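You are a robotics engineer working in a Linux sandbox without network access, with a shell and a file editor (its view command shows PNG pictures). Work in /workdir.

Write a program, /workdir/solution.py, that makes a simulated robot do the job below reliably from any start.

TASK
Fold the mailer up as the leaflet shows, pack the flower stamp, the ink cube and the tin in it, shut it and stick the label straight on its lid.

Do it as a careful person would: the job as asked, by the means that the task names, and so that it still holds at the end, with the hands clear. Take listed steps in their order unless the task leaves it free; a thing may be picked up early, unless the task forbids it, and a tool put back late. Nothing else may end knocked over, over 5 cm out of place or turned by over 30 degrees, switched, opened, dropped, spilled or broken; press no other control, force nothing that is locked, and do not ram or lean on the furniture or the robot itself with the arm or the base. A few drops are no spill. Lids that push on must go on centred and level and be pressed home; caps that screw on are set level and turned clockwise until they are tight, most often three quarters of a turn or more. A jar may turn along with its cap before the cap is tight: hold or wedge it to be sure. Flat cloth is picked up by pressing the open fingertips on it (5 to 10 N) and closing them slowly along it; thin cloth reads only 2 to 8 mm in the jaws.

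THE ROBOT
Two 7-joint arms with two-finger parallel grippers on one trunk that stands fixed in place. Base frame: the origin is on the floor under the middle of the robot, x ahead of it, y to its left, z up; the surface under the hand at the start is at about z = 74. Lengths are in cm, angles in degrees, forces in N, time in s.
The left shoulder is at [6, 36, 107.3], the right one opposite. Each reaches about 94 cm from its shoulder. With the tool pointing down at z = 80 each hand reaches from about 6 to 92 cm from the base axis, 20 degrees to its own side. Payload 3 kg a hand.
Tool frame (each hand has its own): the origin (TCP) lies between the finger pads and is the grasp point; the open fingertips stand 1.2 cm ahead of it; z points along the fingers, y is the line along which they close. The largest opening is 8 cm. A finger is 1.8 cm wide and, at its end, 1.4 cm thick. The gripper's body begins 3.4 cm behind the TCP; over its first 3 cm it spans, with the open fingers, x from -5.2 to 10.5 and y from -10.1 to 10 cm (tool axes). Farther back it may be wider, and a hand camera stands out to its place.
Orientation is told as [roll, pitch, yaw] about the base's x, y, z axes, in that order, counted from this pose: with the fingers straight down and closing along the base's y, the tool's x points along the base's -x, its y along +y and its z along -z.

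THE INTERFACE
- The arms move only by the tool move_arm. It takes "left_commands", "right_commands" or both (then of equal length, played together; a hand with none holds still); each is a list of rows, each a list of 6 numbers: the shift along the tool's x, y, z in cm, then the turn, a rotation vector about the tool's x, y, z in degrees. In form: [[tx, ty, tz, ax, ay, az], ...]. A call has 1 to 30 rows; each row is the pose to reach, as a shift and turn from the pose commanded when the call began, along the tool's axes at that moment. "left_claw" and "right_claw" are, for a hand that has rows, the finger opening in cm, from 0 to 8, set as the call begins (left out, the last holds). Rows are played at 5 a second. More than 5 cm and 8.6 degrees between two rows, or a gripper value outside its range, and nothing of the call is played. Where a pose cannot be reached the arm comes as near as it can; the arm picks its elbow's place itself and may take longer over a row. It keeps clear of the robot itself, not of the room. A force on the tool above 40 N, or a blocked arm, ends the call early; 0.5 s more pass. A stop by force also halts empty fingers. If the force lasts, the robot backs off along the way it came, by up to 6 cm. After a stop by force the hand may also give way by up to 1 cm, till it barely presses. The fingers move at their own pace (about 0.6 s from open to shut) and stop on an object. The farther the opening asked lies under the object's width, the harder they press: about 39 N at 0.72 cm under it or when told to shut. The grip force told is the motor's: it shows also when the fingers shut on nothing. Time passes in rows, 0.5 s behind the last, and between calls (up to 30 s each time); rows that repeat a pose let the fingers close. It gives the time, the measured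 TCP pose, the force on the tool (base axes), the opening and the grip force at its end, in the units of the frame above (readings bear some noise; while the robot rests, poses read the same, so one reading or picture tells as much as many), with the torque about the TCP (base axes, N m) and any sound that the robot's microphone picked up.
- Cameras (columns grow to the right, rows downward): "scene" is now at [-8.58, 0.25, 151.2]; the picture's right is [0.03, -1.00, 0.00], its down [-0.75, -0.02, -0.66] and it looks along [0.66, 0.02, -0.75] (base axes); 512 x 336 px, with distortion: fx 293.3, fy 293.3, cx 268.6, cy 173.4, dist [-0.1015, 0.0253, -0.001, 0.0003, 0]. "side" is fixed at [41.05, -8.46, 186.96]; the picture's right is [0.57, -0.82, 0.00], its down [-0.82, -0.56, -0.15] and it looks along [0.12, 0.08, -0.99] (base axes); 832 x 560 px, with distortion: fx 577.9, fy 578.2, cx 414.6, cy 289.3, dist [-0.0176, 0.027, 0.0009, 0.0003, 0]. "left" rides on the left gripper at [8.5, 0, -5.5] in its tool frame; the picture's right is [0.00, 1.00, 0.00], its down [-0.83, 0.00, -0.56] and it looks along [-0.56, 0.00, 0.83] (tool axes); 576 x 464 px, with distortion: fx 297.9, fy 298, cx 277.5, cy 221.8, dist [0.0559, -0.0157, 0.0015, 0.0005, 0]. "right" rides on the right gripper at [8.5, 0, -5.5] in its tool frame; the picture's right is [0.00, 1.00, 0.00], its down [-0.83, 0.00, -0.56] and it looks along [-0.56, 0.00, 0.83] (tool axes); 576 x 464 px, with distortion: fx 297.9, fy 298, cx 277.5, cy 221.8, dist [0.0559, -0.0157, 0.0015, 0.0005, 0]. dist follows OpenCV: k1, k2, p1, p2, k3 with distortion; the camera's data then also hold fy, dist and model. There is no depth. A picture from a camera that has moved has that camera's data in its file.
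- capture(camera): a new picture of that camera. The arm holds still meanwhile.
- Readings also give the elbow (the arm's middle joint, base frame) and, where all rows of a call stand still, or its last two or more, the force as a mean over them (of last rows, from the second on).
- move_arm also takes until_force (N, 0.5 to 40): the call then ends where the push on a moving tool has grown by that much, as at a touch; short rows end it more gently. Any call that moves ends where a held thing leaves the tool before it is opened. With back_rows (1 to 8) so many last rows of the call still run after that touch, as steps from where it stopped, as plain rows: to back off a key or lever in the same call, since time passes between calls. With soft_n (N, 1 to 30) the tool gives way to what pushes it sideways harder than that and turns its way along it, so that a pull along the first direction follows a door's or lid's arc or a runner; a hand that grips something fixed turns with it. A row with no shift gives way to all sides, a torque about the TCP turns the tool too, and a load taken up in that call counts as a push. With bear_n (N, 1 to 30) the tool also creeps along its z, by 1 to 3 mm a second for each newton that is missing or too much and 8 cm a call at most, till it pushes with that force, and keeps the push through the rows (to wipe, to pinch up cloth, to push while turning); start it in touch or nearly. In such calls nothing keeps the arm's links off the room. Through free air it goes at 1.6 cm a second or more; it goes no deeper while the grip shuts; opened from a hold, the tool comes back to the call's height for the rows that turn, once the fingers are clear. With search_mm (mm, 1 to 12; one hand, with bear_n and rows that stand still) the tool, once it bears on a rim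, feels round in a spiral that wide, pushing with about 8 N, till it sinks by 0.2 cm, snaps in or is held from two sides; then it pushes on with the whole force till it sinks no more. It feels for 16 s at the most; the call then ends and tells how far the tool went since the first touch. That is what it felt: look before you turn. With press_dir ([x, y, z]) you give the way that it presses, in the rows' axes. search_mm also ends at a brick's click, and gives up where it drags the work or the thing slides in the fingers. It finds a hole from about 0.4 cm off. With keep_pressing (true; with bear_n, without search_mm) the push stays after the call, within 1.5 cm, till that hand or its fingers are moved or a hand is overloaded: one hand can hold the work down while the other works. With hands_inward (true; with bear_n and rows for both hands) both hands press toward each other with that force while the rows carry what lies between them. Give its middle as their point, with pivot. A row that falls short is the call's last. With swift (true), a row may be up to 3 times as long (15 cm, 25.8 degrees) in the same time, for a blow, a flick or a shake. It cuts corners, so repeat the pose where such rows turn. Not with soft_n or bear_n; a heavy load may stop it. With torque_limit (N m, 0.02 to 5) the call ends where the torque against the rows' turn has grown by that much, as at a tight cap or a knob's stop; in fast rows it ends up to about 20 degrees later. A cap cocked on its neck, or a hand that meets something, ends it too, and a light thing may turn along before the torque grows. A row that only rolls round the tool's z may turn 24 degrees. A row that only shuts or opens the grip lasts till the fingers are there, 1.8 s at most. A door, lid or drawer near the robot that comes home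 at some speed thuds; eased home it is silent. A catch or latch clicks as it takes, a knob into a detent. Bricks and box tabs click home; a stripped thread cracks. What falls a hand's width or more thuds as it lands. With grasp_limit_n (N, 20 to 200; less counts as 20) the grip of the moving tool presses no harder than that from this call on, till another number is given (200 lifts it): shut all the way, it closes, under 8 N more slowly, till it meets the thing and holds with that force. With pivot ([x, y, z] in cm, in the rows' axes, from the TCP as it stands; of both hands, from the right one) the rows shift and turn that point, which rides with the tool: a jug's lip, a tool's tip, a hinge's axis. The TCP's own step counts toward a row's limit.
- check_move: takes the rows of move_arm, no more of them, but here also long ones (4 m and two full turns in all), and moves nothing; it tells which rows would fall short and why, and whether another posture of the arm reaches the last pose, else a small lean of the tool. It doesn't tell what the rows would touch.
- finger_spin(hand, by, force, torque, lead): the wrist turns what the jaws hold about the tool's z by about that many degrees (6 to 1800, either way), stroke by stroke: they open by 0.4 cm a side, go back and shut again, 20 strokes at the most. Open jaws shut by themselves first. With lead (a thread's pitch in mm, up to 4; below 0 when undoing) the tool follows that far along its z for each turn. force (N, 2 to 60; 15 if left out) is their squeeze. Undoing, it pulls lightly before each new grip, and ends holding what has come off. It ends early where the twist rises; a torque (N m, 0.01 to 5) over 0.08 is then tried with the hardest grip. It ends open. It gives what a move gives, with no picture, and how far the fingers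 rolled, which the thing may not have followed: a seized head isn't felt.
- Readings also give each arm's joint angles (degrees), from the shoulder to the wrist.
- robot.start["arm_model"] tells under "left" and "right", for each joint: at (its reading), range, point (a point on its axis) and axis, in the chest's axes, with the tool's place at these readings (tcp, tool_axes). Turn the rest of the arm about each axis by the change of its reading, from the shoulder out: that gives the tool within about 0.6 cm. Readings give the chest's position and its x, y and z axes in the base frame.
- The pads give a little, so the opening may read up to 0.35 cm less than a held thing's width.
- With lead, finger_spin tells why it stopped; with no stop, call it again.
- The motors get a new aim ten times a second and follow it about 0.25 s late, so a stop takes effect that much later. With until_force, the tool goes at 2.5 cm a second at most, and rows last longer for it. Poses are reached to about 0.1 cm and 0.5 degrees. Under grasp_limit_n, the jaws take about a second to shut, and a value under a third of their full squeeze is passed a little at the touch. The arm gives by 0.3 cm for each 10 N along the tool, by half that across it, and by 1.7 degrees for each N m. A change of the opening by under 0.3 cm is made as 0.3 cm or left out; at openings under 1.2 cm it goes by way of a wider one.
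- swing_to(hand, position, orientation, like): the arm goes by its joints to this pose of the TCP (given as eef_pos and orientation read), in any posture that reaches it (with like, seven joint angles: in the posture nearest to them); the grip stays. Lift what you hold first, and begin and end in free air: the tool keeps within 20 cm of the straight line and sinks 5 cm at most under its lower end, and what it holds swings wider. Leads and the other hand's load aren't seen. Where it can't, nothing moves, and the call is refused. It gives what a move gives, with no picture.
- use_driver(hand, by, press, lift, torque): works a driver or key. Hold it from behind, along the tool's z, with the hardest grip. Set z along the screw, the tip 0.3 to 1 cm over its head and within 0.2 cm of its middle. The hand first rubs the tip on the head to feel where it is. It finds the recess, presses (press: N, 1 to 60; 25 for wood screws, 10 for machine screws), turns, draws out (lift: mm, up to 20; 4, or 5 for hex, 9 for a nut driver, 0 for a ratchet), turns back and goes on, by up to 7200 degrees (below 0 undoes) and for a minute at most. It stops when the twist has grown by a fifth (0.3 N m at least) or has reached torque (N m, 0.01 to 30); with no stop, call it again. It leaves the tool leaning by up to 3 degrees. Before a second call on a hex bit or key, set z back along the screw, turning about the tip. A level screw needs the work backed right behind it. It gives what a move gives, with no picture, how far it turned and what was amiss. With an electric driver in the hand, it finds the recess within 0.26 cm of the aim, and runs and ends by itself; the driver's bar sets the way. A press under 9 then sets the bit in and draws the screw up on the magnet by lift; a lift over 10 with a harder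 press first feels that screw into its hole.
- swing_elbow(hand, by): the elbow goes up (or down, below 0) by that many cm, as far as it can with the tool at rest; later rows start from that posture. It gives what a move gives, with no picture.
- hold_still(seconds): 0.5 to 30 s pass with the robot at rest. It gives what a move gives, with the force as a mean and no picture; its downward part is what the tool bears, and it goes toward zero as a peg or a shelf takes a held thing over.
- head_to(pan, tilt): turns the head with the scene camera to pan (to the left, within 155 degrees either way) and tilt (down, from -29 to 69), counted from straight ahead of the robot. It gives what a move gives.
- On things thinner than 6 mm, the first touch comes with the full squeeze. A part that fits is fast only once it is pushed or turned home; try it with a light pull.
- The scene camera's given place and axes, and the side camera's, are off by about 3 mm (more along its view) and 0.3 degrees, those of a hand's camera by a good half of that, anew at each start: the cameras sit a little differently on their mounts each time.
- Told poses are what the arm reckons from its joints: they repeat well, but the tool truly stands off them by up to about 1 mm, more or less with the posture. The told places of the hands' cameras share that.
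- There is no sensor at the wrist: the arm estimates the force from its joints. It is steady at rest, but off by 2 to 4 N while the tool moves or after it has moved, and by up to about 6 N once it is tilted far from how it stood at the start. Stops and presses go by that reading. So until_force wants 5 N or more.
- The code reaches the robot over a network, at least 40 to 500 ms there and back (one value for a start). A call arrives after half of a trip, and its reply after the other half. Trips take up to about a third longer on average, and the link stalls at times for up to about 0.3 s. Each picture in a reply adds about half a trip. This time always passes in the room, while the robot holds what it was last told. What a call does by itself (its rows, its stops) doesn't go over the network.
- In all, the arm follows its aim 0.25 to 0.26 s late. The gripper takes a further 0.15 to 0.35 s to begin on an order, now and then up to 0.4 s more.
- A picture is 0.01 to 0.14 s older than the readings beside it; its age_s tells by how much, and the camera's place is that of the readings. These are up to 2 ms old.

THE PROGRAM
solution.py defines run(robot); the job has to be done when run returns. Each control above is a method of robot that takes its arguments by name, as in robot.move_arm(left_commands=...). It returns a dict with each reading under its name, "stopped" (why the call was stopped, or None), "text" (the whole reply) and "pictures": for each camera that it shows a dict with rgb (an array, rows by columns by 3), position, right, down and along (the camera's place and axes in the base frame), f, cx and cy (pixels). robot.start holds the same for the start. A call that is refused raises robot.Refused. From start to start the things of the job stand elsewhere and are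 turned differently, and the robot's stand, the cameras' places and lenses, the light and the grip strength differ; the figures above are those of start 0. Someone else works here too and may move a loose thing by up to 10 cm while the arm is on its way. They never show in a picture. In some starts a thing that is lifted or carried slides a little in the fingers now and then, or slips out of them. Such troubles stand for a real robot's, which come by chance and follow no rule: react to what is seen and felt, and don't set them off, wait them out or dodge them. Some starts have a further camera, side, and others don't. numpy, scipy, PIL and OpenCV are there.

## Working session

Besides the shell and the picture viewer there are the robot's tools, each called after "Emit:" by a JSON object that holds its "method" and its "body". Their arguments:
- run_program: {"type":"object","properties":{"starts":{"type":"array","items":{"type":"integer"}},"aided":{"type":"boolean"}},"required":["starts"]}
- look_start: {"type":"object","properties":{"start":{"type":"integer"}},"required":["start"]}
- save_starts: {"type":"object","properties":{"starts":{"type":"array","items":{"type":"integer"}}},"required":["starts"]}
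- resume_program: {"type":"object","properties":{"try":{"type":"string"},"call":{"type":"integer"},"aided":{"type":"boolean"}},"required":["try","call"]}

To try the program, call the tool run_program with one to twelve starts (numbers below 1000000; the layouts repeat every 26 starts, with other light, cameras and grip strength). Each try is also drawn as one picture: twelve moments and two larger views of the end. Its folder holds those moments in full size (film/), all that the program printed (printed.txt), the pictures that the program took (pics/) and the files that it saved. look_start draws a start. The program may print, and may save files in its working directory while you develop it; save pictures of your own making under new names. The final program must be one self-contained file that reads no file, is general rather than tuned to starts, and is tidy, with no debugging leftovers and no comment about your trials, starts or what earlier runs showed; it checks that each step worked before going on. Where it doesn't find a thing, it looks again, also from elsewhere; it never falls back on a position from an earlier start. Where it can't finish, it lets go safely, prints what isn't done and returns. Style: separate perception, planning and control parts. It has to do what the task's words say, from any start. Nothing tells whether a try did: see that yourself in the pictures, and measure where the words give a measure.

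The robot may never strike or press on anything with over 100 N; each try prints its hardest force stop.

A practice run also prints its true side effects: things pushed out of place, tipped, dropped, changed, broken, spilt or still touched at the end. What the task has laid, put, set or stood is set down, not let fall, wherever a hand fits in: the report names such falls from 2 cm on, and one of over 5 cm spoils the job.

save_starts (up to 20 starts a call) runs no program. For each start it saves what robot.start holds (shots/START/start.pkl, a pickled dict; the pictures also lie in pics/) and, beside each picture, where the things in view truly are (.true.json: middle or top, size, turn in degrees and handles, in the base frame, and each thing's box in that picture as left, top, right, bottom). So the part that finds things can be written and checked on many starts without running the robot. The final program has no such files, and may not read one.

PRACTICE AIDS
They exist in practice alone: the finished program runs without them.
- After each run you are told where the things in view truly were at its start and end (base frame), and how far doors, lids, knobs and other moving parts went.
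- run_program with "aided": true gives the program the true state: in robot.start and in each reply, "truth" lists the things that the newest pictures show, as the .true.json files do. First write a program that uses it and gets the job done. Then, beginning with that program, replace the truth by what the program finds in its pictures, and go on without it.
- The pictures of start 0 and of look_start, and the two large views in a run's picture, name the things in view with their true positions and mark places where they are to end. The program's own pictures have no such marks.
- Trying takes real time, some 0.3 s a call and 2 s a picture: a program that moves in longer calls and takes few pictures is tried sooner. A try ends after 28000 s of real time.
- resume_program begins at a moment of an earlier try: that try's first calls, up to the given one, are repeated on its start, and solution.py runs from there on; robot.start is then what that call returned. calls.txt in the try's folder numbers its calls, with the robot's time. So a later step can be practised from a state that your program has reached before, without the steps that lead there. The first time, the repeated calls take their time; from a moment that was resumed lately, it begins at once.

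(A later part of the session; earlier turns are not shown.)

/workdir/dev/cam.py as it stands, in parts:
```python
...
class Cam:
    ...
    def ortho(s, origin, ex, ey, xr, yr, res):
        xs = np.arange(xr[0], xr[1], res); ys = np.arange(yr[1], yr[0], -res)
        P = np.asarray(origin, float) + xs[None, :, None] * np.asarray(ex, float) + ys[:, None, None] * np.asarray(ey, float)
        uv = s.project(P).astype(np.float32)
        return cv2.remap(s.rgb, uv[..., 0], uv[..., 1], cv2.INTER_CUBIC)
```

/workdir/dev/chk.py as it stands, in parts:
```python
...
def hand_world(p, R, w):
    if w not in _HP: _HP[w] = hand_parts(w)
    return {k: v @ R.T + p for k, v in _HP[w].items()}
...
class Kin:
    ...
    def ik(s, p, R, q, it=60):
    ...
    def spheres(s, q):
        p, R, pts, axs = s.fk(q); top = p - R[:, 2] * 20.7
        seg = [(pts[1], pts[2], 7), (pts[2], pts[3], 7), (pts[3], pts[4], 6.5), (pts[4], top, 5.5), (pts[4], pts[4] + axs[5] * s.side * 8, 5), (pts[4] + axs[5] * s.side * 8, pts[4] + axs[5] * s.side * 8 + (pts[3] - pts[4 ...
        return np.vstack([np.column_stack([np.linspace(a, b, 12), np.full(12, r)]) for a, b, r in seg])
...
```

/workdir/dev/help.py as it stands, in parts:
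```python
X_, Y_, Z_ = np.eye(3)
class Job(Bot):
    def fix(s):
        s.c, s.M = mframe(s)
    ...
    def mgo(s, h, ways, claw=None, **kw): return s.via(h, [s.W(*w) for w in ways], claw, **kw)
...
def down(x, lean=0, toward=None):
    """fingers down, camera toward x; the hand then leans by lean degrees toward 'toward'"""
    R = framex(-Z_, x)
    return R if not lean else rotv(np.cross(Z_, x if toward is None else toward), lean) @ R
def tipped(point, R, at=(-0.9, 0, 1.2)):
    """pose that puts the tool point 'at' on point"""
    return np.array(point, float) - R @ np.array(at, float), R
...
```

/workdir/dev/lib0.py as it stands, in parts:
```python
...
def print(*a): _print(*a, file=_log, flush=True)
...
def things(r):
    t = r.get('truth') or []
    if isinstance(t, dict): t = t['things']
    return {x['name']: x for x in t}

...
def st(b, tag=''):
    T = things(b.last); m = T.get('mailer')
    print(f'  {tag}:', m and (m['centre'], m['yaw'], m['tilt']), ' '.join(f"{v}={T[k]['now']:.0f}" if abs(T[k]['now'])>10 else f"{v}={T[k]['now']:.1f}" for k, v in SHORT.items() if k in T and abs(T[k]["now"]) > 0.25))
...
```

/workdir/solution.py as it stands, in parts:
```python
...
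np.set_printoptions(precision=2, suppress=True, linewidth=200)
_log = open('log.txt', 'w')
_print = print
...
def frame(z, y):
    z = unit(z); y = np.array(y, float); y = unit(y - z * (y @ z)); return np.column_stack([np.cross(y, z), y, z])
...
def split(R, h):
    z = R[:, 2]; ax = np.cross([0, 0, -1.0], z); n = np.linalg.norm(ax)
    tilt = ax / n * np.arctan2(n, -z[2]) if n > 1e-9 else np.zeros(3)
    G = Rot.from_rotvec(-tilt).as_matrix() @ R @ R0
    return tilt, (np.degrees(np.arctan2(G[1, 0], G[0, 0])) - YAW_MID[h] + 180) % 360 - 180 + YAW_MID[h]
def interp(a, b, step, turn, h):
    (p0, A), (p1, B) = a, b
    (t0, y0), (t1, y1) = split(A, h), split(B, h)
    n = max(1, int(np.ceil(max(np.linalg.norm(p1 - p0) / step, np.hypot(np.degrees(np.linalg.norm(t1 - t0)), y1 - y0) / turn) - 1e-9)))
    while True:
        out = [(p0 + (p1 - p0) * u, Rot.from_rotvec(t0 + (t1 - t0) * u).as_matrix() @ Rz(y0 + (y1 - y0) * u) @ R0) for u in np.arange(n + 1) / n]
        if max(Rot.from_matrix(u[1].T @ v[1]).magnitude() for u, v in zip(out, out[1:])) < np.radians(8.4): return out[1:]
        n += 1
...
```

```bash
cd /workdir && cat > dev/e6.py <<'E'
@guarded
def run(robot):
    b = Job(robot); b.fix(); z = 0.05
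    def arc(a, r, lean, s=0, dz=0.03, side=-0.9):
        a = np.radians(a); return tipped((2.6, -5.85 - r * np.cos(a), z + dz + r * np.sin(a)), down(-Y_, lean), (side, 0, 1.2 - s))
    def sweep(a0, a1, r=4.5, lean=25): b.mgo('right', [arc(a, r, lean) for a in np.linspace(a0, a1, 2 + int(abs(a1 - a0) / 9))], step=1)
    for T in (3, 6, 12, 24, 30):
        b.last = robot.hold_still(seconds=T); st(b, f'held {T}')
        sweep(120, 48); st(b, 'rel')
        if T < 30: sweep(48, 120)
    F = things(b.last)['mailer front wall']['now']
    b.mgo('right', [arc(48, 8, 25), arc(70, 8, 15), arc(F + 8, 7.5, 12, side=0.9), arc(F + 8, 6.1, 12, 1.0, side=0.9)], step=1.5); st(b, 'inside')
    for d in (10, 20, 30, 45):
        b.mgo('right', [arc(a, 6.1, 12, 1.0, side=0.9) for a in np.linspace(F + 8, F - d, 6)]); st(b, f'pulled {d}')
        b.mgo('right', [arc(a, 6.1, 12, 1.0, side=0.9) for a in np.linspace(F - d, F + 8, 6)]); st(b, 'rel')
E
cat dev/lib0.py dev/model.py dev/help.py dev/e6.py > solution.py
```

```text
(no output)
```

Emit:
{"method": "resume_program", "body": {"try": "runs/014_start20", "call": 20, "aided": true}}

```text
start 20: the program ran to its end; ended at 159 s after 23 calls; force stops 0; side effects: kit box is still touched; picture: runs/016_start20/film.png
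truly, at the start (base frame, cm): mailer middle [44.2, -1.1, 74.1], turned -26.0 degrees; flower stamp middle [44.3, 32.6, 75.8], turned 131.0 degrees; mailer inside top [44.4, -0.8, 74.2], turned -26.0 degrees; ink cube middle [50.9, 37.6, 75.8], turned 121.0 degrees; tin middle [57.6, 42.6, 75.7], turned 127.0 degrees; label middle [55.4, -30.2, 81.5], turned -114.0 degrees; project board middle [50.9, 37.6, 74.4], turned 127.0 degrees; label feeder middle [59.3, -31.9, 77.7], turned -114.0 degrees; mailer right inner wall middle [60.6, -9.3, 74.1], turned to 0.0 degrees (shut 90.0, open 0.0); leaflet middle [88.6, -4.4, 87.3], turned -79.0 degrees; mailer tuck flap middle [55.9, 22.4, 74.1], turned to -0.0 degrees (shut 90.0, open 0.0); mailer left lid wing middle [43.2, 19.4, 74.1], turned to 0.0 degrees (shut 90.0, open 0.0); mailer right wall top middle [57.7, -7.8, 74.1], turned to 0.0 degrees (shut 90.0, open 0.0); mailer right outer wall middle [54.7, -6.3, 74.1], turned to -0.0 degrees (shut 90.0, open 0.0); mailer lid middle [52.1, 14.8, 74.1], turned to 0.0 degrees (shut 90.0, open 0.0); mailer right front ear middle [50.1, -13.9, 74.1], turned to -0.0 degrees (shut 90.0, open 0.0)
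truly, at the end (base frame, cm): mailer middle [44.4, -1.0, 74.1], turned -27.0 degrees; flower stamp middle [44.3, 32.6, 75.8], turned 131.0 degrees; mailer inside top [44.6, -0.7, 74.2], turned -27.0 degrees; ink cube middle [50.9, 37.6, 75.8], turned 121.0 degrees; tin middle [57.6, 42.6, 75.7], turned 127.0 degrees; label middle [55.4, -30.2, 81.5], turned -114.0 degrees; mailer front wall middle [40.7, -8.3, 76.1], turned to 39.7 degrees (shut 90.0, open 0.0); mailer back wall middle [48.5, 7.0, 74.1], turned to 0.0 degrees (shut 90.0, open 0.0); mailer right front ear middle [50.5, -13.2, 76.0], turned to 0.0 degrees (shut 90.0, open 0.0); mailer right outer wall middle [54.8, -6.3, 74.1], turned to 0.0 degrees (shut 90.0, open 0.0); mailer right back ear middle [58.1, 1.8, 74.1], turned to 0.0 degrees (shut 90.0, open 0.0); mailer right wall top middle [57.8, -7.8, 74.1], turned to -0.0 degrees (shut 90.0, open 0.0); mailer left front ear middle [31.0, -3.3, 76.0], turned to 0.0 degrees (shut 90.0, open 0.0); mailer left back ear middle [38.7, 11.8, 74.1], turned to 0.0 degrees (shut 90.0, open 0.0); mailer left outer wall middle [34.0, 4.3, 74.1], turned to 0.0 degrees (shut 90.0, open 0.0); mailer lid middle [52.5, 14.8, 74.1], turned to -0.0 degrees (shut 90.0, open 0.0)
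truly, parts that move: mailer right inner wall turns from 90 (shut) to 0 (open) degrees: 0 at the start, 0 to 0 on the way, 0 at the end; mailer tuck flap turns from 90 (shut) to 0 (open) degrees: -0 at the start, -0 to -0 on the way, -0 at the end; mailer left lid wing turns from 90 (shut) to 0 (open) degrees: 0 at the start, 0 to 0 on the way, 0 at the end; mailer right wall top turns from 90 (shut) to 0 (open) degrees: 0 at the start, 0 to 0 on the way, -0 at the end; mailer right outer wall turns from 90 (shut) to 0 (open) degrees: -0 at the start, -0 to -0 on the way, 0 at the end; mailer lid turns from 90 (shut) to 0 (open) degrees: 0 at the start, 0 to 0 on the way, -0 at the end; mailer right front ear turns from 90 (shut) to 0 (open) degrees: -0 at the start, -0 to -0 on the way, 0 at the end; mailer front wall turns from 90 (shut) to 0 (open) degrees: 119.3 at the start, 17.2 to 122.3 on the way, 39.7 at the end
```

```bash
cd /workdir; ./L 1 125
```

```text
/workdir/runs/016_start20 02:42:18
  held 3: ([44.4, -1.0, 74.1], -27.0, 0) F=119
  rel: ([44.4, -1.0, 74.1], -27.0, 0) F=67
  held 6: ([44.4, -1.0, 74.1], -27.0, 0) F=122
  rel: ([44.4, -1.0, 74.1], -27.0, 0) F=71
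  held 12: ([44.4, -1.0, 74.1], -27.0, 0) F=122
  rel: ([44.4, -1.0, 74.1], -27.0, 0) F=71
  held 24: ([44.4, -1.0, 74.1], -27.0, 0) F=122
  rel: ([44.4, -1.0, 74.1], -27.0, 0) F=72
  held 30: ([44.4, -1.0, 74.1], -27.0, 0) F=122
  rel: ([44.4, -1.0, 74.1], -27.0, 0) F=72
  inside: ([44.4, -1.0, 74.1], -27.0, 0) F=72
  pulled 10: ([44.4, -1.0, 74.1], -27.0, 0) F=58
  rel: ([44.4, -1.0, 74.1], -27.0, 0) F=58
  pulled 20: ([44.4, -1.0, 74.1], -27.0, 0) F=46
  rel: ([44.4, -1.0, 74.1], -27.0, 0) F=57
  pulled 30: ([44.4, -1.0, 74.1], -27.0, 0) F=34
  rel: ([44.4, -1.0, 74.1], -27.0, 0) F=56
  pulled 45: ([44.4, -1.0, 74.1], -27.0, 0) F=17
  rel: ([44.4, -1.0, 74.1], -27.0, 0) F=40
```

```bash
cd /workdir && cat > dev/layouts.py <<'E'
import json,glob,numpy as np,pickle
def layout(s):
    T={}
    for f in glob.glob(f'/workdir/shots/{s}/pics/*.true.json'):
        for t in json.load(open(f))['things']: T[t['name']]=t
    if 'label feeder' not in T and 'label' in T:
        l=T['label']; a=np.radians(l['yaw']+90); T['label feeder']=dict(centre=[l['centre'][0]+4.25*np.cos(a),l['centre'][1]+4.25*np.sin(a),77.75],yaw=l['yaw'],size=[12,11.8,7.5])
    if 'project board' not in T and 'ink cube' in T and 'tin' in T:
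        T['project board']=dict(centre=[*T['ink cube']['centre'][:2],74.45],yaw=T['tin']['yaw'],size=[10,25,0.9])
    return T
E
cat > tmp/t.py <<'E'
import sys,os; os.chdir('/workdir/tmp'); sys.path.insert(0,'../dev')
from layouts import *; from cam import *
# table edge per layout, from the scene picture
for s in range(26):
    d=pickle.load(open(f'../shots/{s}/start.pkl','rb')); T=layout(s)
    out=[]
    for cam in ('scene','side'):
        c=Cam(d['pictures'][cam]); im=c.ortho([0,0,74],[1,0,0],[0,1,0],(12,60),(-40,40),0.25).astype(float)
        g=np.median(im[...,0],axis=0); k=np.argmax(g[4:]-g[:-4])+2; out.append(12+k*0.25)
    f=T.get('label feeder'); b=T.get('project board')
    print(s,'edge',out,'mailer',T['mailer']['centre'][:2],T['mailer']['yaw'],'d',round(T['mailer']['centre'][0]-out[0],1),'feeder',f and np.round(f['centre'][:2],0),'board',b and (np.round(b['centre'][:2],0),b['yaw']))
E
python3 tmp/t.py
```

```text
0 edge [np.float64(38.5), np.float64(38.0)] mailer [57.5, -1.6] -125.0 d 19.0 feeder [ 67. -32.] board (array([51., 38.]), 25.0)
1 edge [np.float64(38.5), np.float64(18.0)] mailer [60.8, -3.3] -19.0 d 22.3 feeder [ 64. -28.] board (array([60., 42.]), 34.0)
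2 edge [np.float64(33.5), np.float64(33.25)] mailer [51.3, 3.3] -80.0 d 17.8 feeder [ 66. -32.] board (array([53., 35.]), 116.0)
3 edge [np.float64(37.5), np.float64(38.0)] mailer [59.7, -8.3] -177.0 d 22.2 feeder [ 64. -48.] board (array([54., 21.]), 47.0)
4 edge [np.float64(37.75), np.float64(37.5)] mailer [54.6, -9.7] -95.0 d 16.8 feeder [ 67. -39.] board (array([59., 27.]), 152.0)
5 edge [np.float64(33.75), np.float64(33.25)] mailer [54.8, -21.4] -13.0 d 21.0 feeder [ 64. -48.] board (array([55., 19.]), -115.0)
6 edge [np.float64(37.75), np.float64(19.5)] mailer [49.6, 0.3] -91.0 d 11.9 feeder [ 67. -25.] board (array([57., 40.]), -142.0)
7 edge [np.float64(23.5), np.float64(23.5)] mailer [40.9, 0.2] -105.0 d 17.4 feeder [ 52. -32.] board (array([48., 36.]), 42.0)
8 edge [np.float64(33.0), np.float64(32.0)] mailer [49.5, -3.4] -72.0 d 16.5 feeder [ 62. -38.] board (array([49., 24.]), 95.0)
9 edge [np.float64(27.25), np.float64(28.0)] mailer [43.2, 7.6] -64.0 d 16.0 feeder [ 57. -28.] board (array([44., 32.]), -77.0)
10 edge [np.float64(38.25), np.float64(37.75)] mailer [54.7, 5.3] -77.0 d 16.5 feeder [ 70. -28.] board (array([64., 37.]), -91.0)
11 edge [np.float64(28.25), np.float64(27.75)] mailer [43.7, -7.0] -127.0 d 15.5 feeder [ 58. -48.] board (array([61., 20.]), 106.0)
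12 edge [np.float64(28.0), np.float64(28.0)] mailer [49.5, 3.7] 138.0 d 21.5 feeder [ 57. -33.] board (array([60., 28.]), 60.0)
13 edge [np.float64(27.75), np.float64(28.0)] mailer [44.7, 11.9] -105.0 d 17.0 feeder [ 58. -23.] board (array([46., 43.]), 77.0)
14 edge [np.float64(28.75), np.float64(28.0)] mailer [44.8, -5.2] -59.0 d 16.0 feeder [ 55. -38.] board (array([47., 29.]), 110.0)
15 edge [np.float64(38.25), np.float64(37.75)] mailer [50.8, -3.1] -69.0 d 12.5 feeder [ 69. -33.] board (array([70., 32.]), -31.0)
16 edge [np.float64(23.25), np.float64(23.75)] mailer [41.3, 7.2] -102.0 d 18.0 feeder [ 49. -24.] board (array([44., 43.]), -12.0)
17 edge [np.float64(37.75), np.float64(38.25)] mailer [56.3, 11.9] -147.0 d 18.5 feeder [ 69. -27.] board (array([66., 42.]), 132.0)
18 edge [np.float64(33.75), np.float64(32.75)] mailer [47.8, 5.1] -96.0 d 14.0 feeder [ 63. -27.] board (array([57., 34.]), 123.0)
19 edge [np.float64(23.0), np.float64(23.0)] mailer [41.1, -3.2] -81.0 d 18.1 feeder [ 49. -35.] board (array([40., 28.]), -109.0)
20 edge [np.float64(28.5), np.float64(19.75)] mailer [44.2, -1.1] -26.0 d 15.7 feeder [ 59. -32.] board (array([51., 38.]), 127.0)
21 edge [np.float64(33.25), np.float64(33.0)] mailer [49.6, -4.2] -116.0 d 16.4 feeder [ 60. -33.] board (array([64., 29.]), -84.0)
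22 edge [np.float64(44.25), np.float64(42.5)] mailer [56.2, -0.7] -118.0 d 12.0 feeder [ 76. -38.] board (array([56., 22.]), 86.0)
23 edge [np.float64(23.25), np.float64(23.0)] mailer [40.3, 1.4] -90.0 d 17.0 feeder [ 53. -23.] board (array([43., 42.]), -163.0)
24 edge [np.float64(16.25), np.float64(33.0)] mailer [54.4, -13.2] -32.0 d 38.2 feeder [ 61. -42.] board (array([44., 22.]), -179.0)
25 edge [np.float64(33.0), np.float64(32.5)] mailer [50.1, -3.6] -84.0 d 17.1 feeder [ 60. -38.] board (array([52., 33.]), -62.0)
```

```bash
cd /workdir && mkdir -p src && cat > src/a_geo.py <<'E'
import numpy as np
import cv2
from scipy.spatial.transform import Rotation
import pickle, traceback  #DEV
np.set_printoptions(precision=2, suppress=True, linewidth=200)  #DEV
_log = open('log.txt', 'w'); _print = print  #DEV
def print(*a): _print(*a, file=_log, flush=True)  #DEV


class Trouble(Exception):
    """A step could not be done."""


# ---------------------------------------------------------------------------
# Geometry
# ---------------------------------------------------------------------------

X, Y, Z = np.eye(3)
TOOL_DOWN = np.diag([-1.0, 1.0, -1.0])
OUTWARD = {'left': 1.0, 'right': -1.0}      # along the base's y
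OTHER = {'left': 'right', 'right': 'left'}


def vec(*v):
    return np.array(v, float)


def unit(v):
    return np.asarray(v, float) / np.linalg.norm(v)


def turn(axis, degrees):
    return Rotation.from_rotvec(unit(axis) * np.radians(degrees)).as_matrix()


def heading(v):
    return np.degrees(np.arctan2(v[1], v[0]))


def wrapped(degrees, middle=0.0, period=360.0):
    return (degrees - middle + period / 2) % period - period / 2 + middle


def steps(a, b, most):
    """Evenly spaced values after a, up to b."""
    return np.linspace(a, b, int(np.ceil(abs(b - a) / most)) + 1)[1:]


class Pose:
    def __init__(self, p=(0, 0, 0), R=None):
        self.p = np.array(p, float)
        self.R = np.eye(3) if R is None else R

    def __matmul__(self, other):
        if isinstance(other, Pose):
            return Pose(self.p + self.R @ other.p, self.R @ other.R)
        return np.asarray(other, float) @ self.R.T + self.p

    def inverse(self):
        return Pose(-self.R.T @ self.p, self.R.T)

    def shifted(self, v):
        return Pose(self.p + v, self.R)

    def backed(self, distance):
        return self.shifted(-distance * self.R[:, 2])

    def turned(self, point, axis, degrees):
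        G = turn(axis, degrees)
        return Pose(point + G @ (self.p - point), G @ self.R)

    @property
    def yaw(self):
        return heading(self.R[:, 0])


def flat_pose(x, y, z, yaw):
    return Pose((x, y, z), turn(Z, yaw))


def tool(point, camera, lean=(0, 0), at=(0, 0, 0)):
    """Tool pose with its fingers down and its camera toward `camera`, leant by `lean` (degrees
    toward x and y) and placed so that the tool's point `at` lies on `point`."""
    R = turn(Z, heading(camera) - 180) @ TOOL_DOWN
    R = Rotation.from_rotvec(np.radians([-lean[1], lean[0], 0])).as_matrix() @ R
    return Pose(np.asarray(point, float) - R @ np.asarray(at, float), R)


def lean_and_yaw(R, hand):
    """Splits a tool's turn into a lean (rotation vector) and a yaw within that wrist's range."""
    axis = np.cross(-Z, R[:, 2])
    size = np.linalg.norm(axis)
    lean = axis / max(size, 1e-9) * np.arctan2(size, -R[2, 2])
    upright = Rotation.from_rotvec(-lean).as_matrix() @ R @ TOOL_DOWN
    return lean, wrapped(heading(upright[:, 0]), -90 * OUTWARD[hand])


def between(a, b, share, hand):
    (lean_a, yaw_a), (lean_b, yaw_b) = lean_and_yaw(a.R, hand), lean_and_yaw(b.R, hand)
    lean = Rotation.from_rotvec(lean_a + (lean_b - lean_a) * share).as_matrix()
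    return Pose(a.p + (b.p - a.p) * share, lean @ turn(Z, yaw_a + (yaw_b - yaw_a) * share) @ TOOL_DOWN)


def rows_needed(a, b, hand, step, swing):
    (lean_a, yaw_a), (lean_b, yaw_b) = lean_and_yaw(a.R, hand), lean_and_yaw(b.R, hand)
    angle = 1.05 * np.hypot(np.degrees(np.linalg.norm(lean_b - lean_a)), yaw_b - yaw_a)
    return max(1, int(np.ceil(max(np.linalg.norm(b.p - a.p) / step, angle / swing) - 1e-6)))
E
cat > src/b_blank.py <<'E'


# ---------------------------------------------------------------------------
# The blank. Its frame: origin under the middle of the base, x to the right, y toward the lid.
# ---------------------------------------------------------------------------

CARD = 0.15                 # thickness
DEPTH = 5.85                # from the middle to the front and back creases
WIDTH = 8.58                # from the middle to the side creases
HEIGHT = 6.2
EAR_X, WING_X, LID_LENGTH = 8.35, 7.74, 11.46
FRONT_CREASE, BACK_CREASE = vec(0, -DEPTH, CARD / 2), vec(0, DEPTH, CARD / 2)


def make_panels():
    """name -> (parent, point on the crease, axis of folding, outline on the flat blank)"""
    def mirrored(outline):
        return [(-x, y) for x, y in outline[::-1]]

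    def whole(half):
        return half + mirrored(half)

    panels = {
        'base': (None, None, None, whole([(WIDTH, -DEPTH), (WIDTH, DEPTH)])),
        'front': ('base', (0, -DEPTH), (-1, 0),
                  whole([(0.5, -11.1), (0.95, -11.55), (1.05, -11.97), (EAR_X, -11.97), (EAR_X, -DEPTH)])),
        'back': ('base', (0, DEPTH), (1, 0), whole([(EAR_X, DEPTH), (EAR_X, 12.05)])),
        'lid': ('back', (0, 12.05), (1, 0), whole([(WING_X, 12.05), (WING_X, 23.51)])),
        'tuck': ('lid', (0, 23.51), (1, 0),
                 whole([(7.38, 23.51), (7.38, 26.9), (7.1, 28.05), (6.3, 28.95), (5.1, 29.27)]))}
    ear = [(EAR_X, 5.97), (13.5, 5.97), (13.8, 6.3), (13.8, 10.2), (11.2, 11.7), (EAR_X, 11.9)]
    side = {
        'outer': ('base', WIDTH, [(WIDTH, -5.9), (14.8, -5.9), (14.8, 5.9), (WIDTH, 5.9)]),
        'top': ('outer', 14.8, [(14.8, -5.62), (15.27, -5.62), (15.27, 5.62), (14.8, 5.62)]),
        'inner': ('top', 15.27, [(15.27, -5.62), (21.35, -5.28), (21.35, 5.28), (15.27, 5.62)]),
        'front ear': ('front', EAR_X, [(x, -y) for x, y in ear[::-1]]),
        'back ear': ('back', EAR_X, ear),
        'wing': ('lid', WING_X, [(WING_X, 12.2), (9.0, 12.55), (10.5, 13.45), (12.0, 15.0), (13.2, 17.15),
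                                 (13.2, 21.1), (WING_X, 23.05)])}
    for hand, sign in (('right', 1), ('left', -1)):
        for name, (parent, x, outline) in side.items():
            panels[f'{hand} {name}'] = (f'{hand} {parent}' if parent in side else parent, (sign * x, 0), (0, -sign),
                                        outline if sign > 0 else mirrored(outline))
    return panels


PANELS = make_panels()


def panel_poses(angles):
    poses = {'base': Pose()}
    for name, (parent, point, axis, _) in PANELS.items():
        if parent:
            poses[name] = poses[parent] @ Pose().turned(vec(*point, CARD / 2), vec(*axis, 0), angles.get(name, 0.0))
    return poses


def panel_outlines(angles):
    return {name: pose @ [(x, y, CARD / 2) for x, y in PANELS[name][3]] for name, pose in panel_poses(angles).items()}


def on_panel(angles, name, x, y, inside=0.0):
    """Where a point of the flat blank, `inside` over a panel's middle plane, is with these folds."""
    return panel_poses(angles)[name] @ vec(x, y, CARD / 2 + inside)
E
cat > src/c_ctrl.py <<'E'


# ---------------------------------------------------------------------------
# Control
# ---------------------------------------------------------------------------

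TIP = 1.2                   # from the TCP to the fingertips
FINGER = 0.9                # half a finger's width


class Arms:
    """Both arms, moved through poses given in the base frame."""

    def __init__(self, robot):
        self.robot = robot
        self.reading = robot.start
        self.aim = {hand: self.pose(hand) for hand in OUTWARD}

    def pose(self, hand):
        R = Rotation.from_euler('xyz', self.reading[f'{hand}_orientation'], degrees=True).as_matrix()
        return Pose(self.reading[f'{hand}_eef_pos'], R @ TOOL_DOWN)

    def opening(self, hand):
        return self.reading[f'{hand}_gripper_width']

    def force(self, hand):
        return np.array(self.reading[f'{hand}_wrist_force'])

    def move(self, ways, claws=None, step=4.5, swing=8.0, **options):
        """Plays hand -> list of poses, the n-th poses of both hands reached together.
        Returns whether it ended at a touch that was asked for."""
        count = max(len(way) for way in ways.values())
        rows, now = [], dict(self.aim)
        for k in range(count):
            goal = {hand: way[min(k, len(way) - 1)] for hand, way in ways.items()}
            n = max(rows_needed(now[hand], goal[hand], hand, step, swing) for hand in goal)
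            rows += [{hand: between(now[hand], goal[hand], (i + 1) / n, hand) for hand in goal} for i in range(n)]
            now.update(goal)
        for first in range(0, len(rows), 30):
            if self._play(rows[first:first + 30], claws or {}, options):
                return True
        return False

    def _play(self, rows, claws, options):
        call = dict(options)
        for hand in rows[0]:
            shifts = [self.aim[hand].inverse() @ row[hand] for row in rows]
            call[f'{hand}_commands'] = [[*map(float, s.p), *map(float, Rotation.from_matrix(s.R).as_rotvec(degrees=True))]
                                        for s in shifts]
            if hand in claws:
                call[f'{hand}_claw'] = float(claws[hand])
        self.reading = self.robot.move_arm(**call)
        text, stopped = self.reading['text'], self.reading['stopped']
        extra = [l for l in text.split('\n') if not l.startswith(('t:', 'left_', 'right_', 'chest', 'head pan', 'left joints allow', 'right joints allow', 'stops so far', 'hardest press')) and 'as was asked' not in l]  #DEV
        if extra: print('   >>', self.reading['t'], [e[:170] for e in extra])  #DEV
        short = 'out of reach' in text
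        for hand in rows[0]:
            self.aim[hand] = self.pose(hand) if stopped or short or 'bear_n' in options else rows[-1][hand]
        if short or (stopped and 'as was asked' not in text):
            raise Trouble('a move was cut short')
        return bool(stopped)

    def go(self, hand, *poses, claw=None, **options):
        return self.move({hand: list(poses)}, None if claw is None else {hand: claw}, **options)

    def shift(self, hand, v, **options):
        return self.go(hand, self.aim[hand].shifted(v), **options)

    def grip(self, hand, opening, **options):
        self.go(hand, self.aim[hand], claw=opening, **options)

    def wait(self, seconds):
        self.reading = self.robot.hold_still(seconds=seconds)

    def touch_down(self, hand, most):
        if not self.shift(hand, -most * Z, step=0.25, until_force=6):
            raise Trouble(f'the {hand} hand felt nothing under it')
        return self.pose(hand)

    def press_down(self, hand, force):
        """Lowers the fingertips onto what lies just under them and leaves them pressing."""
        self.touch_down(hand, 2.0)
        down = [float(v) for v in self.aim[hand].R.T @ -Z]
        self.go(hand, *[self.aim[hand]] * 3, bear_n=force, keep_pressing=True, press_dir=down)
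E
cat > dev/mock.py <<'E'
"""kinematic stand-in for the robot: reach, arm against arm, hands against the room"""
import sys, os, numpy as np
sys.path.insert(0, '/workdir/dev')
from layouts import layout
from chk import Kin, hand_world, _S, cKDTree, Rot, poly_dist
import pickle
D = np.diag([-1., 1, -1])
def boxdist(P, t, top):
    a = np.radians(t['yaw']); q = (P[:, :2] - t['centre'][:2]) @ np.array([[np.cos(a), -np.sin(a)], [np.sin(a), np.cos(a)]])
    d = np.column_stack([np.abs(q) - np.array(t['size'][:2]) / 2, P[:, 2] - top])
    return np.linalg.norm(np.maximum(d, 0), axis=1) + np.minimum(d.max(1), 0)
class Mock:
    class Refused(Exception): pass
    def __init__(s, n):
        s.start = pickle.load(open(f'/workdir/shots/{n}/start.pkl', 'rb')); s.T = layout(n); s.t = 0; s.tag = ''; s.worst = {}; s.panels = None
        s.K = {h: Kin(s.start['arm_model'][h]) for h in ('left', 'right')}; s.q = {h: s.K[h].at.copy() for h in s.K}
        s.P = {h: (np.array(s.start[h + '_eef_pos']), Rot.from_euler('xyz', s.start[h + '_orientation'], degrees=True).as_matrix() @ D) for h in s.K}
        s.w = {h: 8.0 for h in s.K}; s.cache = {}
    def note(s, what, v):
        k = (s.tag, what); s.worst[k] = min(s.worst.get(k, 1e9), v)
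    def read(s, **kw):
        r = dict(t=round(s.t, 1), text='t:', stopped=None, pictures={}); r.update(kw)
        for h, (p, R) in s.P.items():
            r.update({h + '_eef_pos': p.tolist(), h + '_orientation': Rot.from_matrix(R @ D).as_euler('xyz', degrees=True).tolist(), h + '_gripper_width': max(s.w[h], 0.16), h + '_wrist_force': [0, 0, 0], h + '_torque': [0, 0, 0], h + '_finger_force': 25, h + '_joint angles': s.q[h].tolist()})
        return r
    def check(s, moved):
        for h in s.K:
            if h in moved or h not in s.cache:
                s.q[h], e = s.K[h].ik(*s.P[h], s.q[h], it=14)
                s.note(h[0] + '.reach', -e + 3 if e > 0.3 else 9); m = np.minimum(s.q[h] - s.K[h].rng[:, 0], s.K[h].rng[:, 1] - s.q[h]); s.note(f'{h[0]}.j{m.argmin() + 1}', m.min() / 2)
                parts = hand_world(*s.P[h], round(s.w[h] * 2) / 2); A = np.vstack([v[::3] for v in parts.values()]); S = s.K[h].spheres(s.q[h]); s.cache[h] = (A, S, cKDTree(A))
                B = np.vstack([v for k, v in parts.items() if k != 'finger']); s.note(h[0] + '.table', B[:, 2].min() - 74 + 1); s.note(h[0] + '.tip', (parts['finger'][:, 2].min() - 74) * 10 + 3)
                for n, top in (('label feeder', 81.6), ('project board', 76.7)):
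                    if n in s.T: s.note(h[0] + '.' + n.split()[1], min(boxdist(A, s.T[n], top).min(), (boxdist(S[:, :3], s.T[n], top) - S[:, 3]).min()))
        (A, S, TA), (B, U, TB) = s.cache['left'], s.cache['right']
        s.note('arms', min((np.linalg.norm(S[:, None, :3] - U[None, :, :3], axis=2) - S[:, None, 3] - U[None, :, 3]).min(), (TA.query(U[:, :3])[0] - U[:, 3]).min(), (TB.query(S[:, :3])[0] - S[:, 3]).min()))
        s.note('hands', TA.query(B, distance_upper_bound=4)[0].min() + 1)
    def move_arm(s, until_force=None, **kw):
        rows = {h: kw[h + '_commands'] for h in s.K if h + '_commands' in kw}; P0 = dict(s.P)
        for h in rows: s.w[h] = kw.get(h + '_claw', s.w[h])
        for k in range(len(next(iter(rows.values())))):
            for h in rows:
                r = np.array(rows[h][k]); p, R = P0[h]; new = (p + R @ r[:3], R @ Rot.from_rotvec(r[3:], degrees=True).as_matrix())
                assert np.linalg.norm(new[0] - s.P[h][0]) <= 5 and np.degrees(Rot.from_matrix(new[1].T @ s.P[h][1]).magnitude()) <= 8.6, (s.tag, 'row too long')
                s.P[h] = new; low = hand_world(*new, round(s.w[h] * 2) / 2)['finger'][:, 2].min()
                if until_force and low < 74.05:
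                    s.P[h] = (new[0] + [0, 0, 74.05 - low], new[1]); s.check(rows); s.t += 1
                    return s.read(stopped='touch', text='t: as was asked')
            s.t += 0.2; s.check(rows)
        s.t += 0.7
        return s.read(stopped='touch', text='t: as was asked') if until_force else s.read()
    def hold_still(s, seconds): s.t += seconds + 0.2; return s.read()
    def summary(s, lim=2.0):
        return '; '.join(f'{t}:{w} {v:.1f}' for (t, w), v in s.worst.items() if v < lim)
E
cat > src/d_truth.py <<'E'


NAMES = {'front wall': 'front', 'back wall': 'back', 'lid': 'lid', 'tuck flap': 'tuck'}
for _h in ('left', 'right'):
    for _a, _b in (('outer wall', 'outer'), ('wall top', 'top'), ('inner wall', 'inner'), ('front ear', 'front ear'), ('back ear', 'back ear'), ('lid wing', 'wing')): NAMES[f'{_h} {_a}'] = f'{_h} {_b}'
def things(r):
    t = r.get('truth') or []
    if isinstance(t, dict): t = t['things']
    return {x['name']: x for x in t}
def short(n): return {'front': 'F', 'back': 'B'}.get(n) or (n if ' ' not in n else n[0].upper() + ''.join(w[0] for w in n.split()[1:]))
class Dev:
    seen = {}
    def mock(self): return hasattr(self.arms.robot, 'worst')
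    def true_box(self):
        m = self.arms.robot.T['mailer'] if self.mock() else things(self.arms.reading)['mailer']
        return flat_pose(*m['centre'][:2], 74, m['yaw'])
    def true_angles(self):
        for n, t in things(self.arms.reading).items():
            if n[7:] in NAMES: self.seen[NAMES[n[7:]]] = t['now']
        return self.seen
    def trace(self, tag, hand=None):
        if self.mock(): self.arms.robot.tag = tag; return
        r = self.arms.reading; T = things(r); m = T.get('mailer'); self.true_angles()
        print(f"{r['t']:.0f} {tag}:", m and f"({m['centre'][0]},{m['centre'][1]},{m['centre'][2] - 74:.1f} {m['yaw']:.0f} {m['tilt']})", ' '.join(f"{short(v)}={T['mailer ' + k]['now']:.0f}" for k, v in NAMES.items() if 'mailer ' + k in T and abs(T['mailer ' + k]['now']) > 1.5),
              *([] if hand is None else [f"F={self.box.R.T @ self.arms.force(hand)} w={self.arms.opening(hand)}"]))
    def snap(self, cam, name):
        if self.mock(): return
        r = self.arms.robot.capture(camera=cam)
        pickle.dump(dict(pic=r['pictures'][cam], truth=r.get('truth'), box=(self.box.p, self.box.R), angles=dict(self.seen), read={k: v for k, v in self.arms.reading.items() if k not in ('pictures', 'truth', 'arm_model')}), open(name + '.pkl', 'wb'))
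E
cat > src/e_job.py <<'E'


# ---------------------------------------------------------------------------
# Planning: the steps of the job, in the blank's frame
# ---------------------------------------------------------------------------

SIDE = {'left': -1.0, 'right': 1.0}         # along the blank's x, as it lies for the work
CREASE_TIME = 6.0                           # a fold sets while it is held


class Job(Dev):
    def __init__(self, robot):
        self.arms = Arms(robot)
        self.box = None
        self.angles = {}

    def go(self, hand, *poses, **options):
        return self.arms.go(hand, *[self.box @ pose for pose in poses], **options)

    def both(self, ways, claws=None, **options):
        return self.arms.move({hand: [self.box @ pose for pose in way] for hand, way in ways.items()}, claws, **options)

    def here(self, hand):
        return self.box.inverse() @ self.arms.aim[hand]

    def aside(self, hand, like):
        """A pose in free air on the hand's own side of the blank, turned as `like` is."""
        return Pose(self.box.R.T @ vec(-3, 27 * OUTWARD[hand], 22), like.R)

    def look(self):
        if self.mock(): return
        self.box = self.true_box(); self.angles.update(self.true_angles())

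    def lift_front(self):
        """Lifts the front wall off the table by its edge while the other hand holds the base down."""
        arms = self.arms
        worker = 'right' if self.box.R[1, 1] > -0.05 else 'left'
        holder = OTHER[worker]
        outward = self.box.R.T @ (OUTWARD[holder] * Y)
        x = -2.6 * np.sign(outward[0]) if abs(outward[0]) > 0.6 else -2.6 * np.sign(self.box.R[0, 0])
        hold = tool((x, 3.4, 1.3), Y, (13 * outward[0], 30), at=(FINGER, 0, TIP))

        def on_edge(angle, radius, lean=0.0, up_finger=0.0):
            a = np.radians(angle)
            return tool((x, -DEPTH - radius * np.cos(a), floor + radius * np.sin(a)), -Y, (0, -lean),
                        at=(-FINGER, 0, TIP - up_finger))

        floor = 1.0
        start = on_edge(0, 6.8)
        self.trace('to front')  #DEV
        self.both({worker: [self.aside(worker, start)], holder: [self.aside(holder, hold)]}, {worker: 0, holder: 0})
        self.go(holder, hold.shifted(12 * Z), hold)
        arms.press_down(holder, 15)
        self.go(worker, start.shifted(vec(0, -2, 13)), start)
        floor = (self.box.inverse() @ arms.touch_down(worker, 1.8)).p[2] - TIP + 0.03
        self.trace('edge')  #DEV
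        self.go(worker, on_edge(0, 6.7), on_edge(0, 5.85), step=0.3)
        self.go(worker, *[on_edge(a, 5.85) for a in steps(0, 34, 4)])
        self.trace('first lift', worker)  #DEV
        self.go(worker, on_edge(27, 7.2), on_edge(1, 6.8), step=1.5)
        self.trace('let go')  #DEV
        self.go(worker, *[on_edge(*v) for v in ((8, 5.9, 0, 0.7), (14, 5.9, 0, 0.7), (20, 5.9, 7, 0.7), (26, 5.95, 14, 0.7),
                                                (32, 6.0, 21, 0.7), (38, 6.05, 28, 0.8), (46, 6.1, 30, 1.2))],
                *[on_edge(a, 4.5, 30) for a in steps(52, 122, 9)], step=1.0)
        arms.wait(3)
        self.trace('front over', worker)  #DEV
        self.go(worker, *[on_edge(a, 4.5, 30) for a in (100, 80, 60, 45)], on_edge(45, 8, 30),
                start.shifted(vec(0, -3, 14)), self.aside(worker, start), step=3)
        self.go(holder, hold.shifted(12 * Z), self.aside(holder, hold))
        self.trace('front up')  #DEV
        self.angles['front'] = 68

    def front_grip(self, hand, angle=90.0, x=5.0, lean=0.0):
        """The pose that pinches the front wall, which stands at that angle."""
        s = SIDE[hand]
        upright = tool((s * x, -DEPTH, HEIGHT - 1.2), s * X, (s * lean, 0))
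        return upright.turned(FRONT_CREASE, X, 90 - angle)

    def take_front(self, hand, grip):
        self.go(hand, grip.backed(7).shifted(5 * Z), grip.backed(5), claw=5)
        self.go(hand, grip, step=2)
        self.arms.grip(hand, 0)

    def place_blank(self, goal):
        grip = self.front_grip('left', self.angles['front'], 4.0)
        self.trace('to pinch')  #DEV
        self.go('left', self.aside('left', grip))
        self.take_front('left', grip)
        self.trace('pinched', 'left')  #DEV
        a, b = self.box, goal
        swing = wrapped(b.yaw - a.yaw)
        frames = [flat_pose(*(a.p + (b.p - a.p) * u), a.yaw + swing * u) for u in steps(0, 1, 0.1)]
        self.arms.go('left', *[frame @ grip.shifted(0.3 * Z) for frame in frames], goal @ grip, step=2.5, swing=6)
        self.box = goal
        self.trace('placed')  #DEV
        return grip

    def crease_back(self, grip):
        """Carries the base up and over the back wall, which the other hand holds down."""
        arms, front = self.arms, self.angles['front']
        press = tool((5.5, 11.2, 1.2), Y, (10, 30), at=(FINGER, 0, TIP))
        self.go('right', self.aside('right', press), press.shifted(14 * Z), press, claw=0)
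        arms.press_down('right', 12)
        self.trace('pressed')  #DEV

        def carried(base, wall):
            return grip.turned(FRONT_CREASE, X, front - wall).turned(BACK_CREASE, X, -base)

        way = [carried(a, max(front - 0.75 * a, 12)) for a in steps(0, 104, 7)]
        self.go('left', *way[:7], step=2.5)
        self.trace('half', 'left')  #DEV
        self.go('left', *way[7:], step=2.5)
        arms.wait(4)
        self.trace('over', 'left')  #DEV
        self.snap('scene', 'over')  #DEV
        self.go('left', *way[-2:-4:-1], step=2.5)
        self.go('right', press.shifted(vec(2, 2, 2)), press.shifted(vec(22, 3, 14)), self.aside('right', press))
        self.trace('unpressed')  #DEV
        self.go('left', *way[-4::-1], grip, step=2.5)
        self.trace('down')  #DEV
        self.go('left', carried(0, 108), swing=5)
        arms.wait(2)
        self.trace('F108')  #DEV
        self.go('left', carried(0, 75), swing=6)
        arms.grip('left', 6)
        self.trace('open')  #DEV
        self.go('left', carried(0, 75).backed(6), carried(0, 75).backed(6).shifted(vec(-8, 0, 6)))
        self.trace('free')  #DEV

    def hold_flap(self, hand):
        """Holds the blank by the flat side flap on the hand's side."""
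        s = SIDE[hand]
        hold = tool((s * 18.0, 0, 1.3), s * X, (s * 22, 0), at=(FINGER, 0, TIP))
        self.go(hand, hold.shifted(12 * Z), hold, claw=8)
        self.arms.press_down(hand, 22)
        return hold

    def deep_front(self):
        def push(angle):
            point = on_panel({'front': angle}, 'front', 2.6, -DEPTH - 4.4, -CARD / 2)
            return tool(point, -Y, (0, -np.interp(angle, [100, 148], [25, 5])), at=(-FINGER, 0, TIP))

        first = self.angles['front'] - 25
        self.trace('to deep front')  #DEV
        self.go('right', self.aside('right', push(first)), push(first).shifted(vec(6, -4, 12)), push(first).shifted(-3 * Y), claw=0)
        self.go('right', *[push(a) for a in steps(first, 143, 9)], step=1.5)
        self.arms.wait(CREASE_TIME)
        self.trace('deep front', 'right')  #DEV
        self.go('right', *[push(a) for a in steps(143, 70, 12)], push(70).shifted(vec(0, -2, 9)), self.aside('right', push(70)), step=2.5)
        self.trace('front done')  #DEV

    def deep_back(self):
        def push(angle):
            point = on_panel({'back': angle}, 'back', 3.0, DEPTH + 5.3, -CARD / 2)
            return tool(point, Y, (0, np.interp(angle, [100, 148], [36, 5])), at=(-FINGER, 0, TIP))

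        behind = push(88).shifted(6 * Y)
        self.trace('to deep back')  #DEV
        self.go('right', self.aside('right', behind), behind.shifted(vec(24, 0, 10)), behind.shifted(vec(14, 1, 2)), behind, claw=0)
        self.trace('behind', 'right')  #DEV
        self.snap('scene', 'behind')  #DEV
        self.go('right', push(88), step=1.2)
        self.trace('B88', 'right')  #DEV
        self.go('right', *[push(a) for a in steps(88, 120, 8)], step=1.2)
        self.trace('B120', 'right')  #DEV
        self.go('right', *[push(a) for a in steps(120, 144, 8)], step=1.2)
        self.arms.wait(CREASE_TIME)
        self.trace('deep back', 'right')  #DEV
        self.snap('scene', 'deep')  #DEV
        self.go('right', *[push(a) for a in steps(144, 88, 10)], push(88).shifted(3 * Y), step=1.5)
        self.trace('back done')  #DEV
        self.go('right', push(88).shifted(vec(14, 3, 3)), push(88).shifted(vec(24, 2, 10)), self.aside('right', behind))
        self.trace('away')  #DEV


def run(robot):
    job = Job(robot)
    try:
        job.box = job.true_box()
        job.lift_front()
        job.look()
        grip = job.place_blank(flat_pose(46, job.box.p[1] * 0.6, 74, -90))
        job.crease_back(grip)
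        job.look()
        job.hold_flap('left')
        job.deep_front()
        job.deep_back()
    except Exception:
        print(traceback.format_exc()[-500:], [job.arms.reading[k + '_joint angles'] for k in ('left', 'right')])
E
cat > build <<'E'
#!/bin/bash
cd /workdir; cat src/a_geo.py src/b_blank.py src/c_ctrl.py src/d_truth.py src/e_job.py ${1:+src/$1} > solution.py
E
chmod +x build; ./build
cat > dev/runmock.py <<'E'
import sys, os; sys.path.insert(0, '/workdir/dev'); os.chdir('/workdir/tmp')
from mock import Mock
from multiprocessing import Pool
def one(n):
    g = {}; exec(open('/workdir/solution.py').read().replace("open('log.txt', 'w')", "__import__('sys').stdout"), g)
    m = Mock(n); g['run'](m); return f"{n} ({m.T['mailer']['yaw']:.0f}) t={m.t:.0f} " + m.summary(float(os.environ.get('LIM', 2)))
if __name__ == '__main__':
    for r in Pool(2).imap(one, [int(a) for a in sys.argv[1:]] or range(26)): print(r)
E
export OMP_NUM_THREADS=1; time python3 dev/runmock.py 4 6 5 3
```

```text
4 (-95) t=131 half:arms -2.2; over:arms -2.0; free:l.board 1.4; to deep front:r.reach -5.2; to deep front:r.j4 0.0; deep front:r.reach 0.7; deep front:r.j4 0.0; to deep back:r.j4 0.3
6 (-91) t=136 half:arms -1.5; over:arms -1.3; over:r.feeder -0.1; to deep front:r.reach -7.8; to deep front:r.j4 0.0; to deep front:r.j7 0.0; deep front:r.reach -3.5; deep front:r.j4 0.9; deep front:r.j7 0.0; to deep back:r.j4 1.5; to deep back:r.feeder 0.6; back done:r.feeder -0.1
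5 (-13) t=132 to pinch:l.reach -3.9; to pinch:l.j4 0.0; to pinch:arms -2.4; pinched:l.reach 1.9; half:arms -2.8; over:arms -2.6; free:l.board 0.9; to deep front:r.reach -18.4; to deep front:r.j4 0.0; to deep front:r.j6 0.3; to deep front:r.j3 0.0; deep front:r.reach -4.3; deep front:r.j3 0.5; deep front:r.j4 0.0; deep front:r.j6 1.8; to deep back:r.j4 0.3
3 (-177) t=130 let go:l.board 1.0; front over:l.board 0.8; to pinch:l.board 1.3; pinched:l.board 1.5; half:arms -2.1; over:arms -1.9; free:l.board 0.0; to deep front:r.reach -4.1; to deep front:r.j4 0.0; deep front:r.reach 1.3; deep front:r.j4 0.0; to deep back:r.j4 0.4
real	0m4.520s
user	0m8.284s
sys	0m0.105s
```

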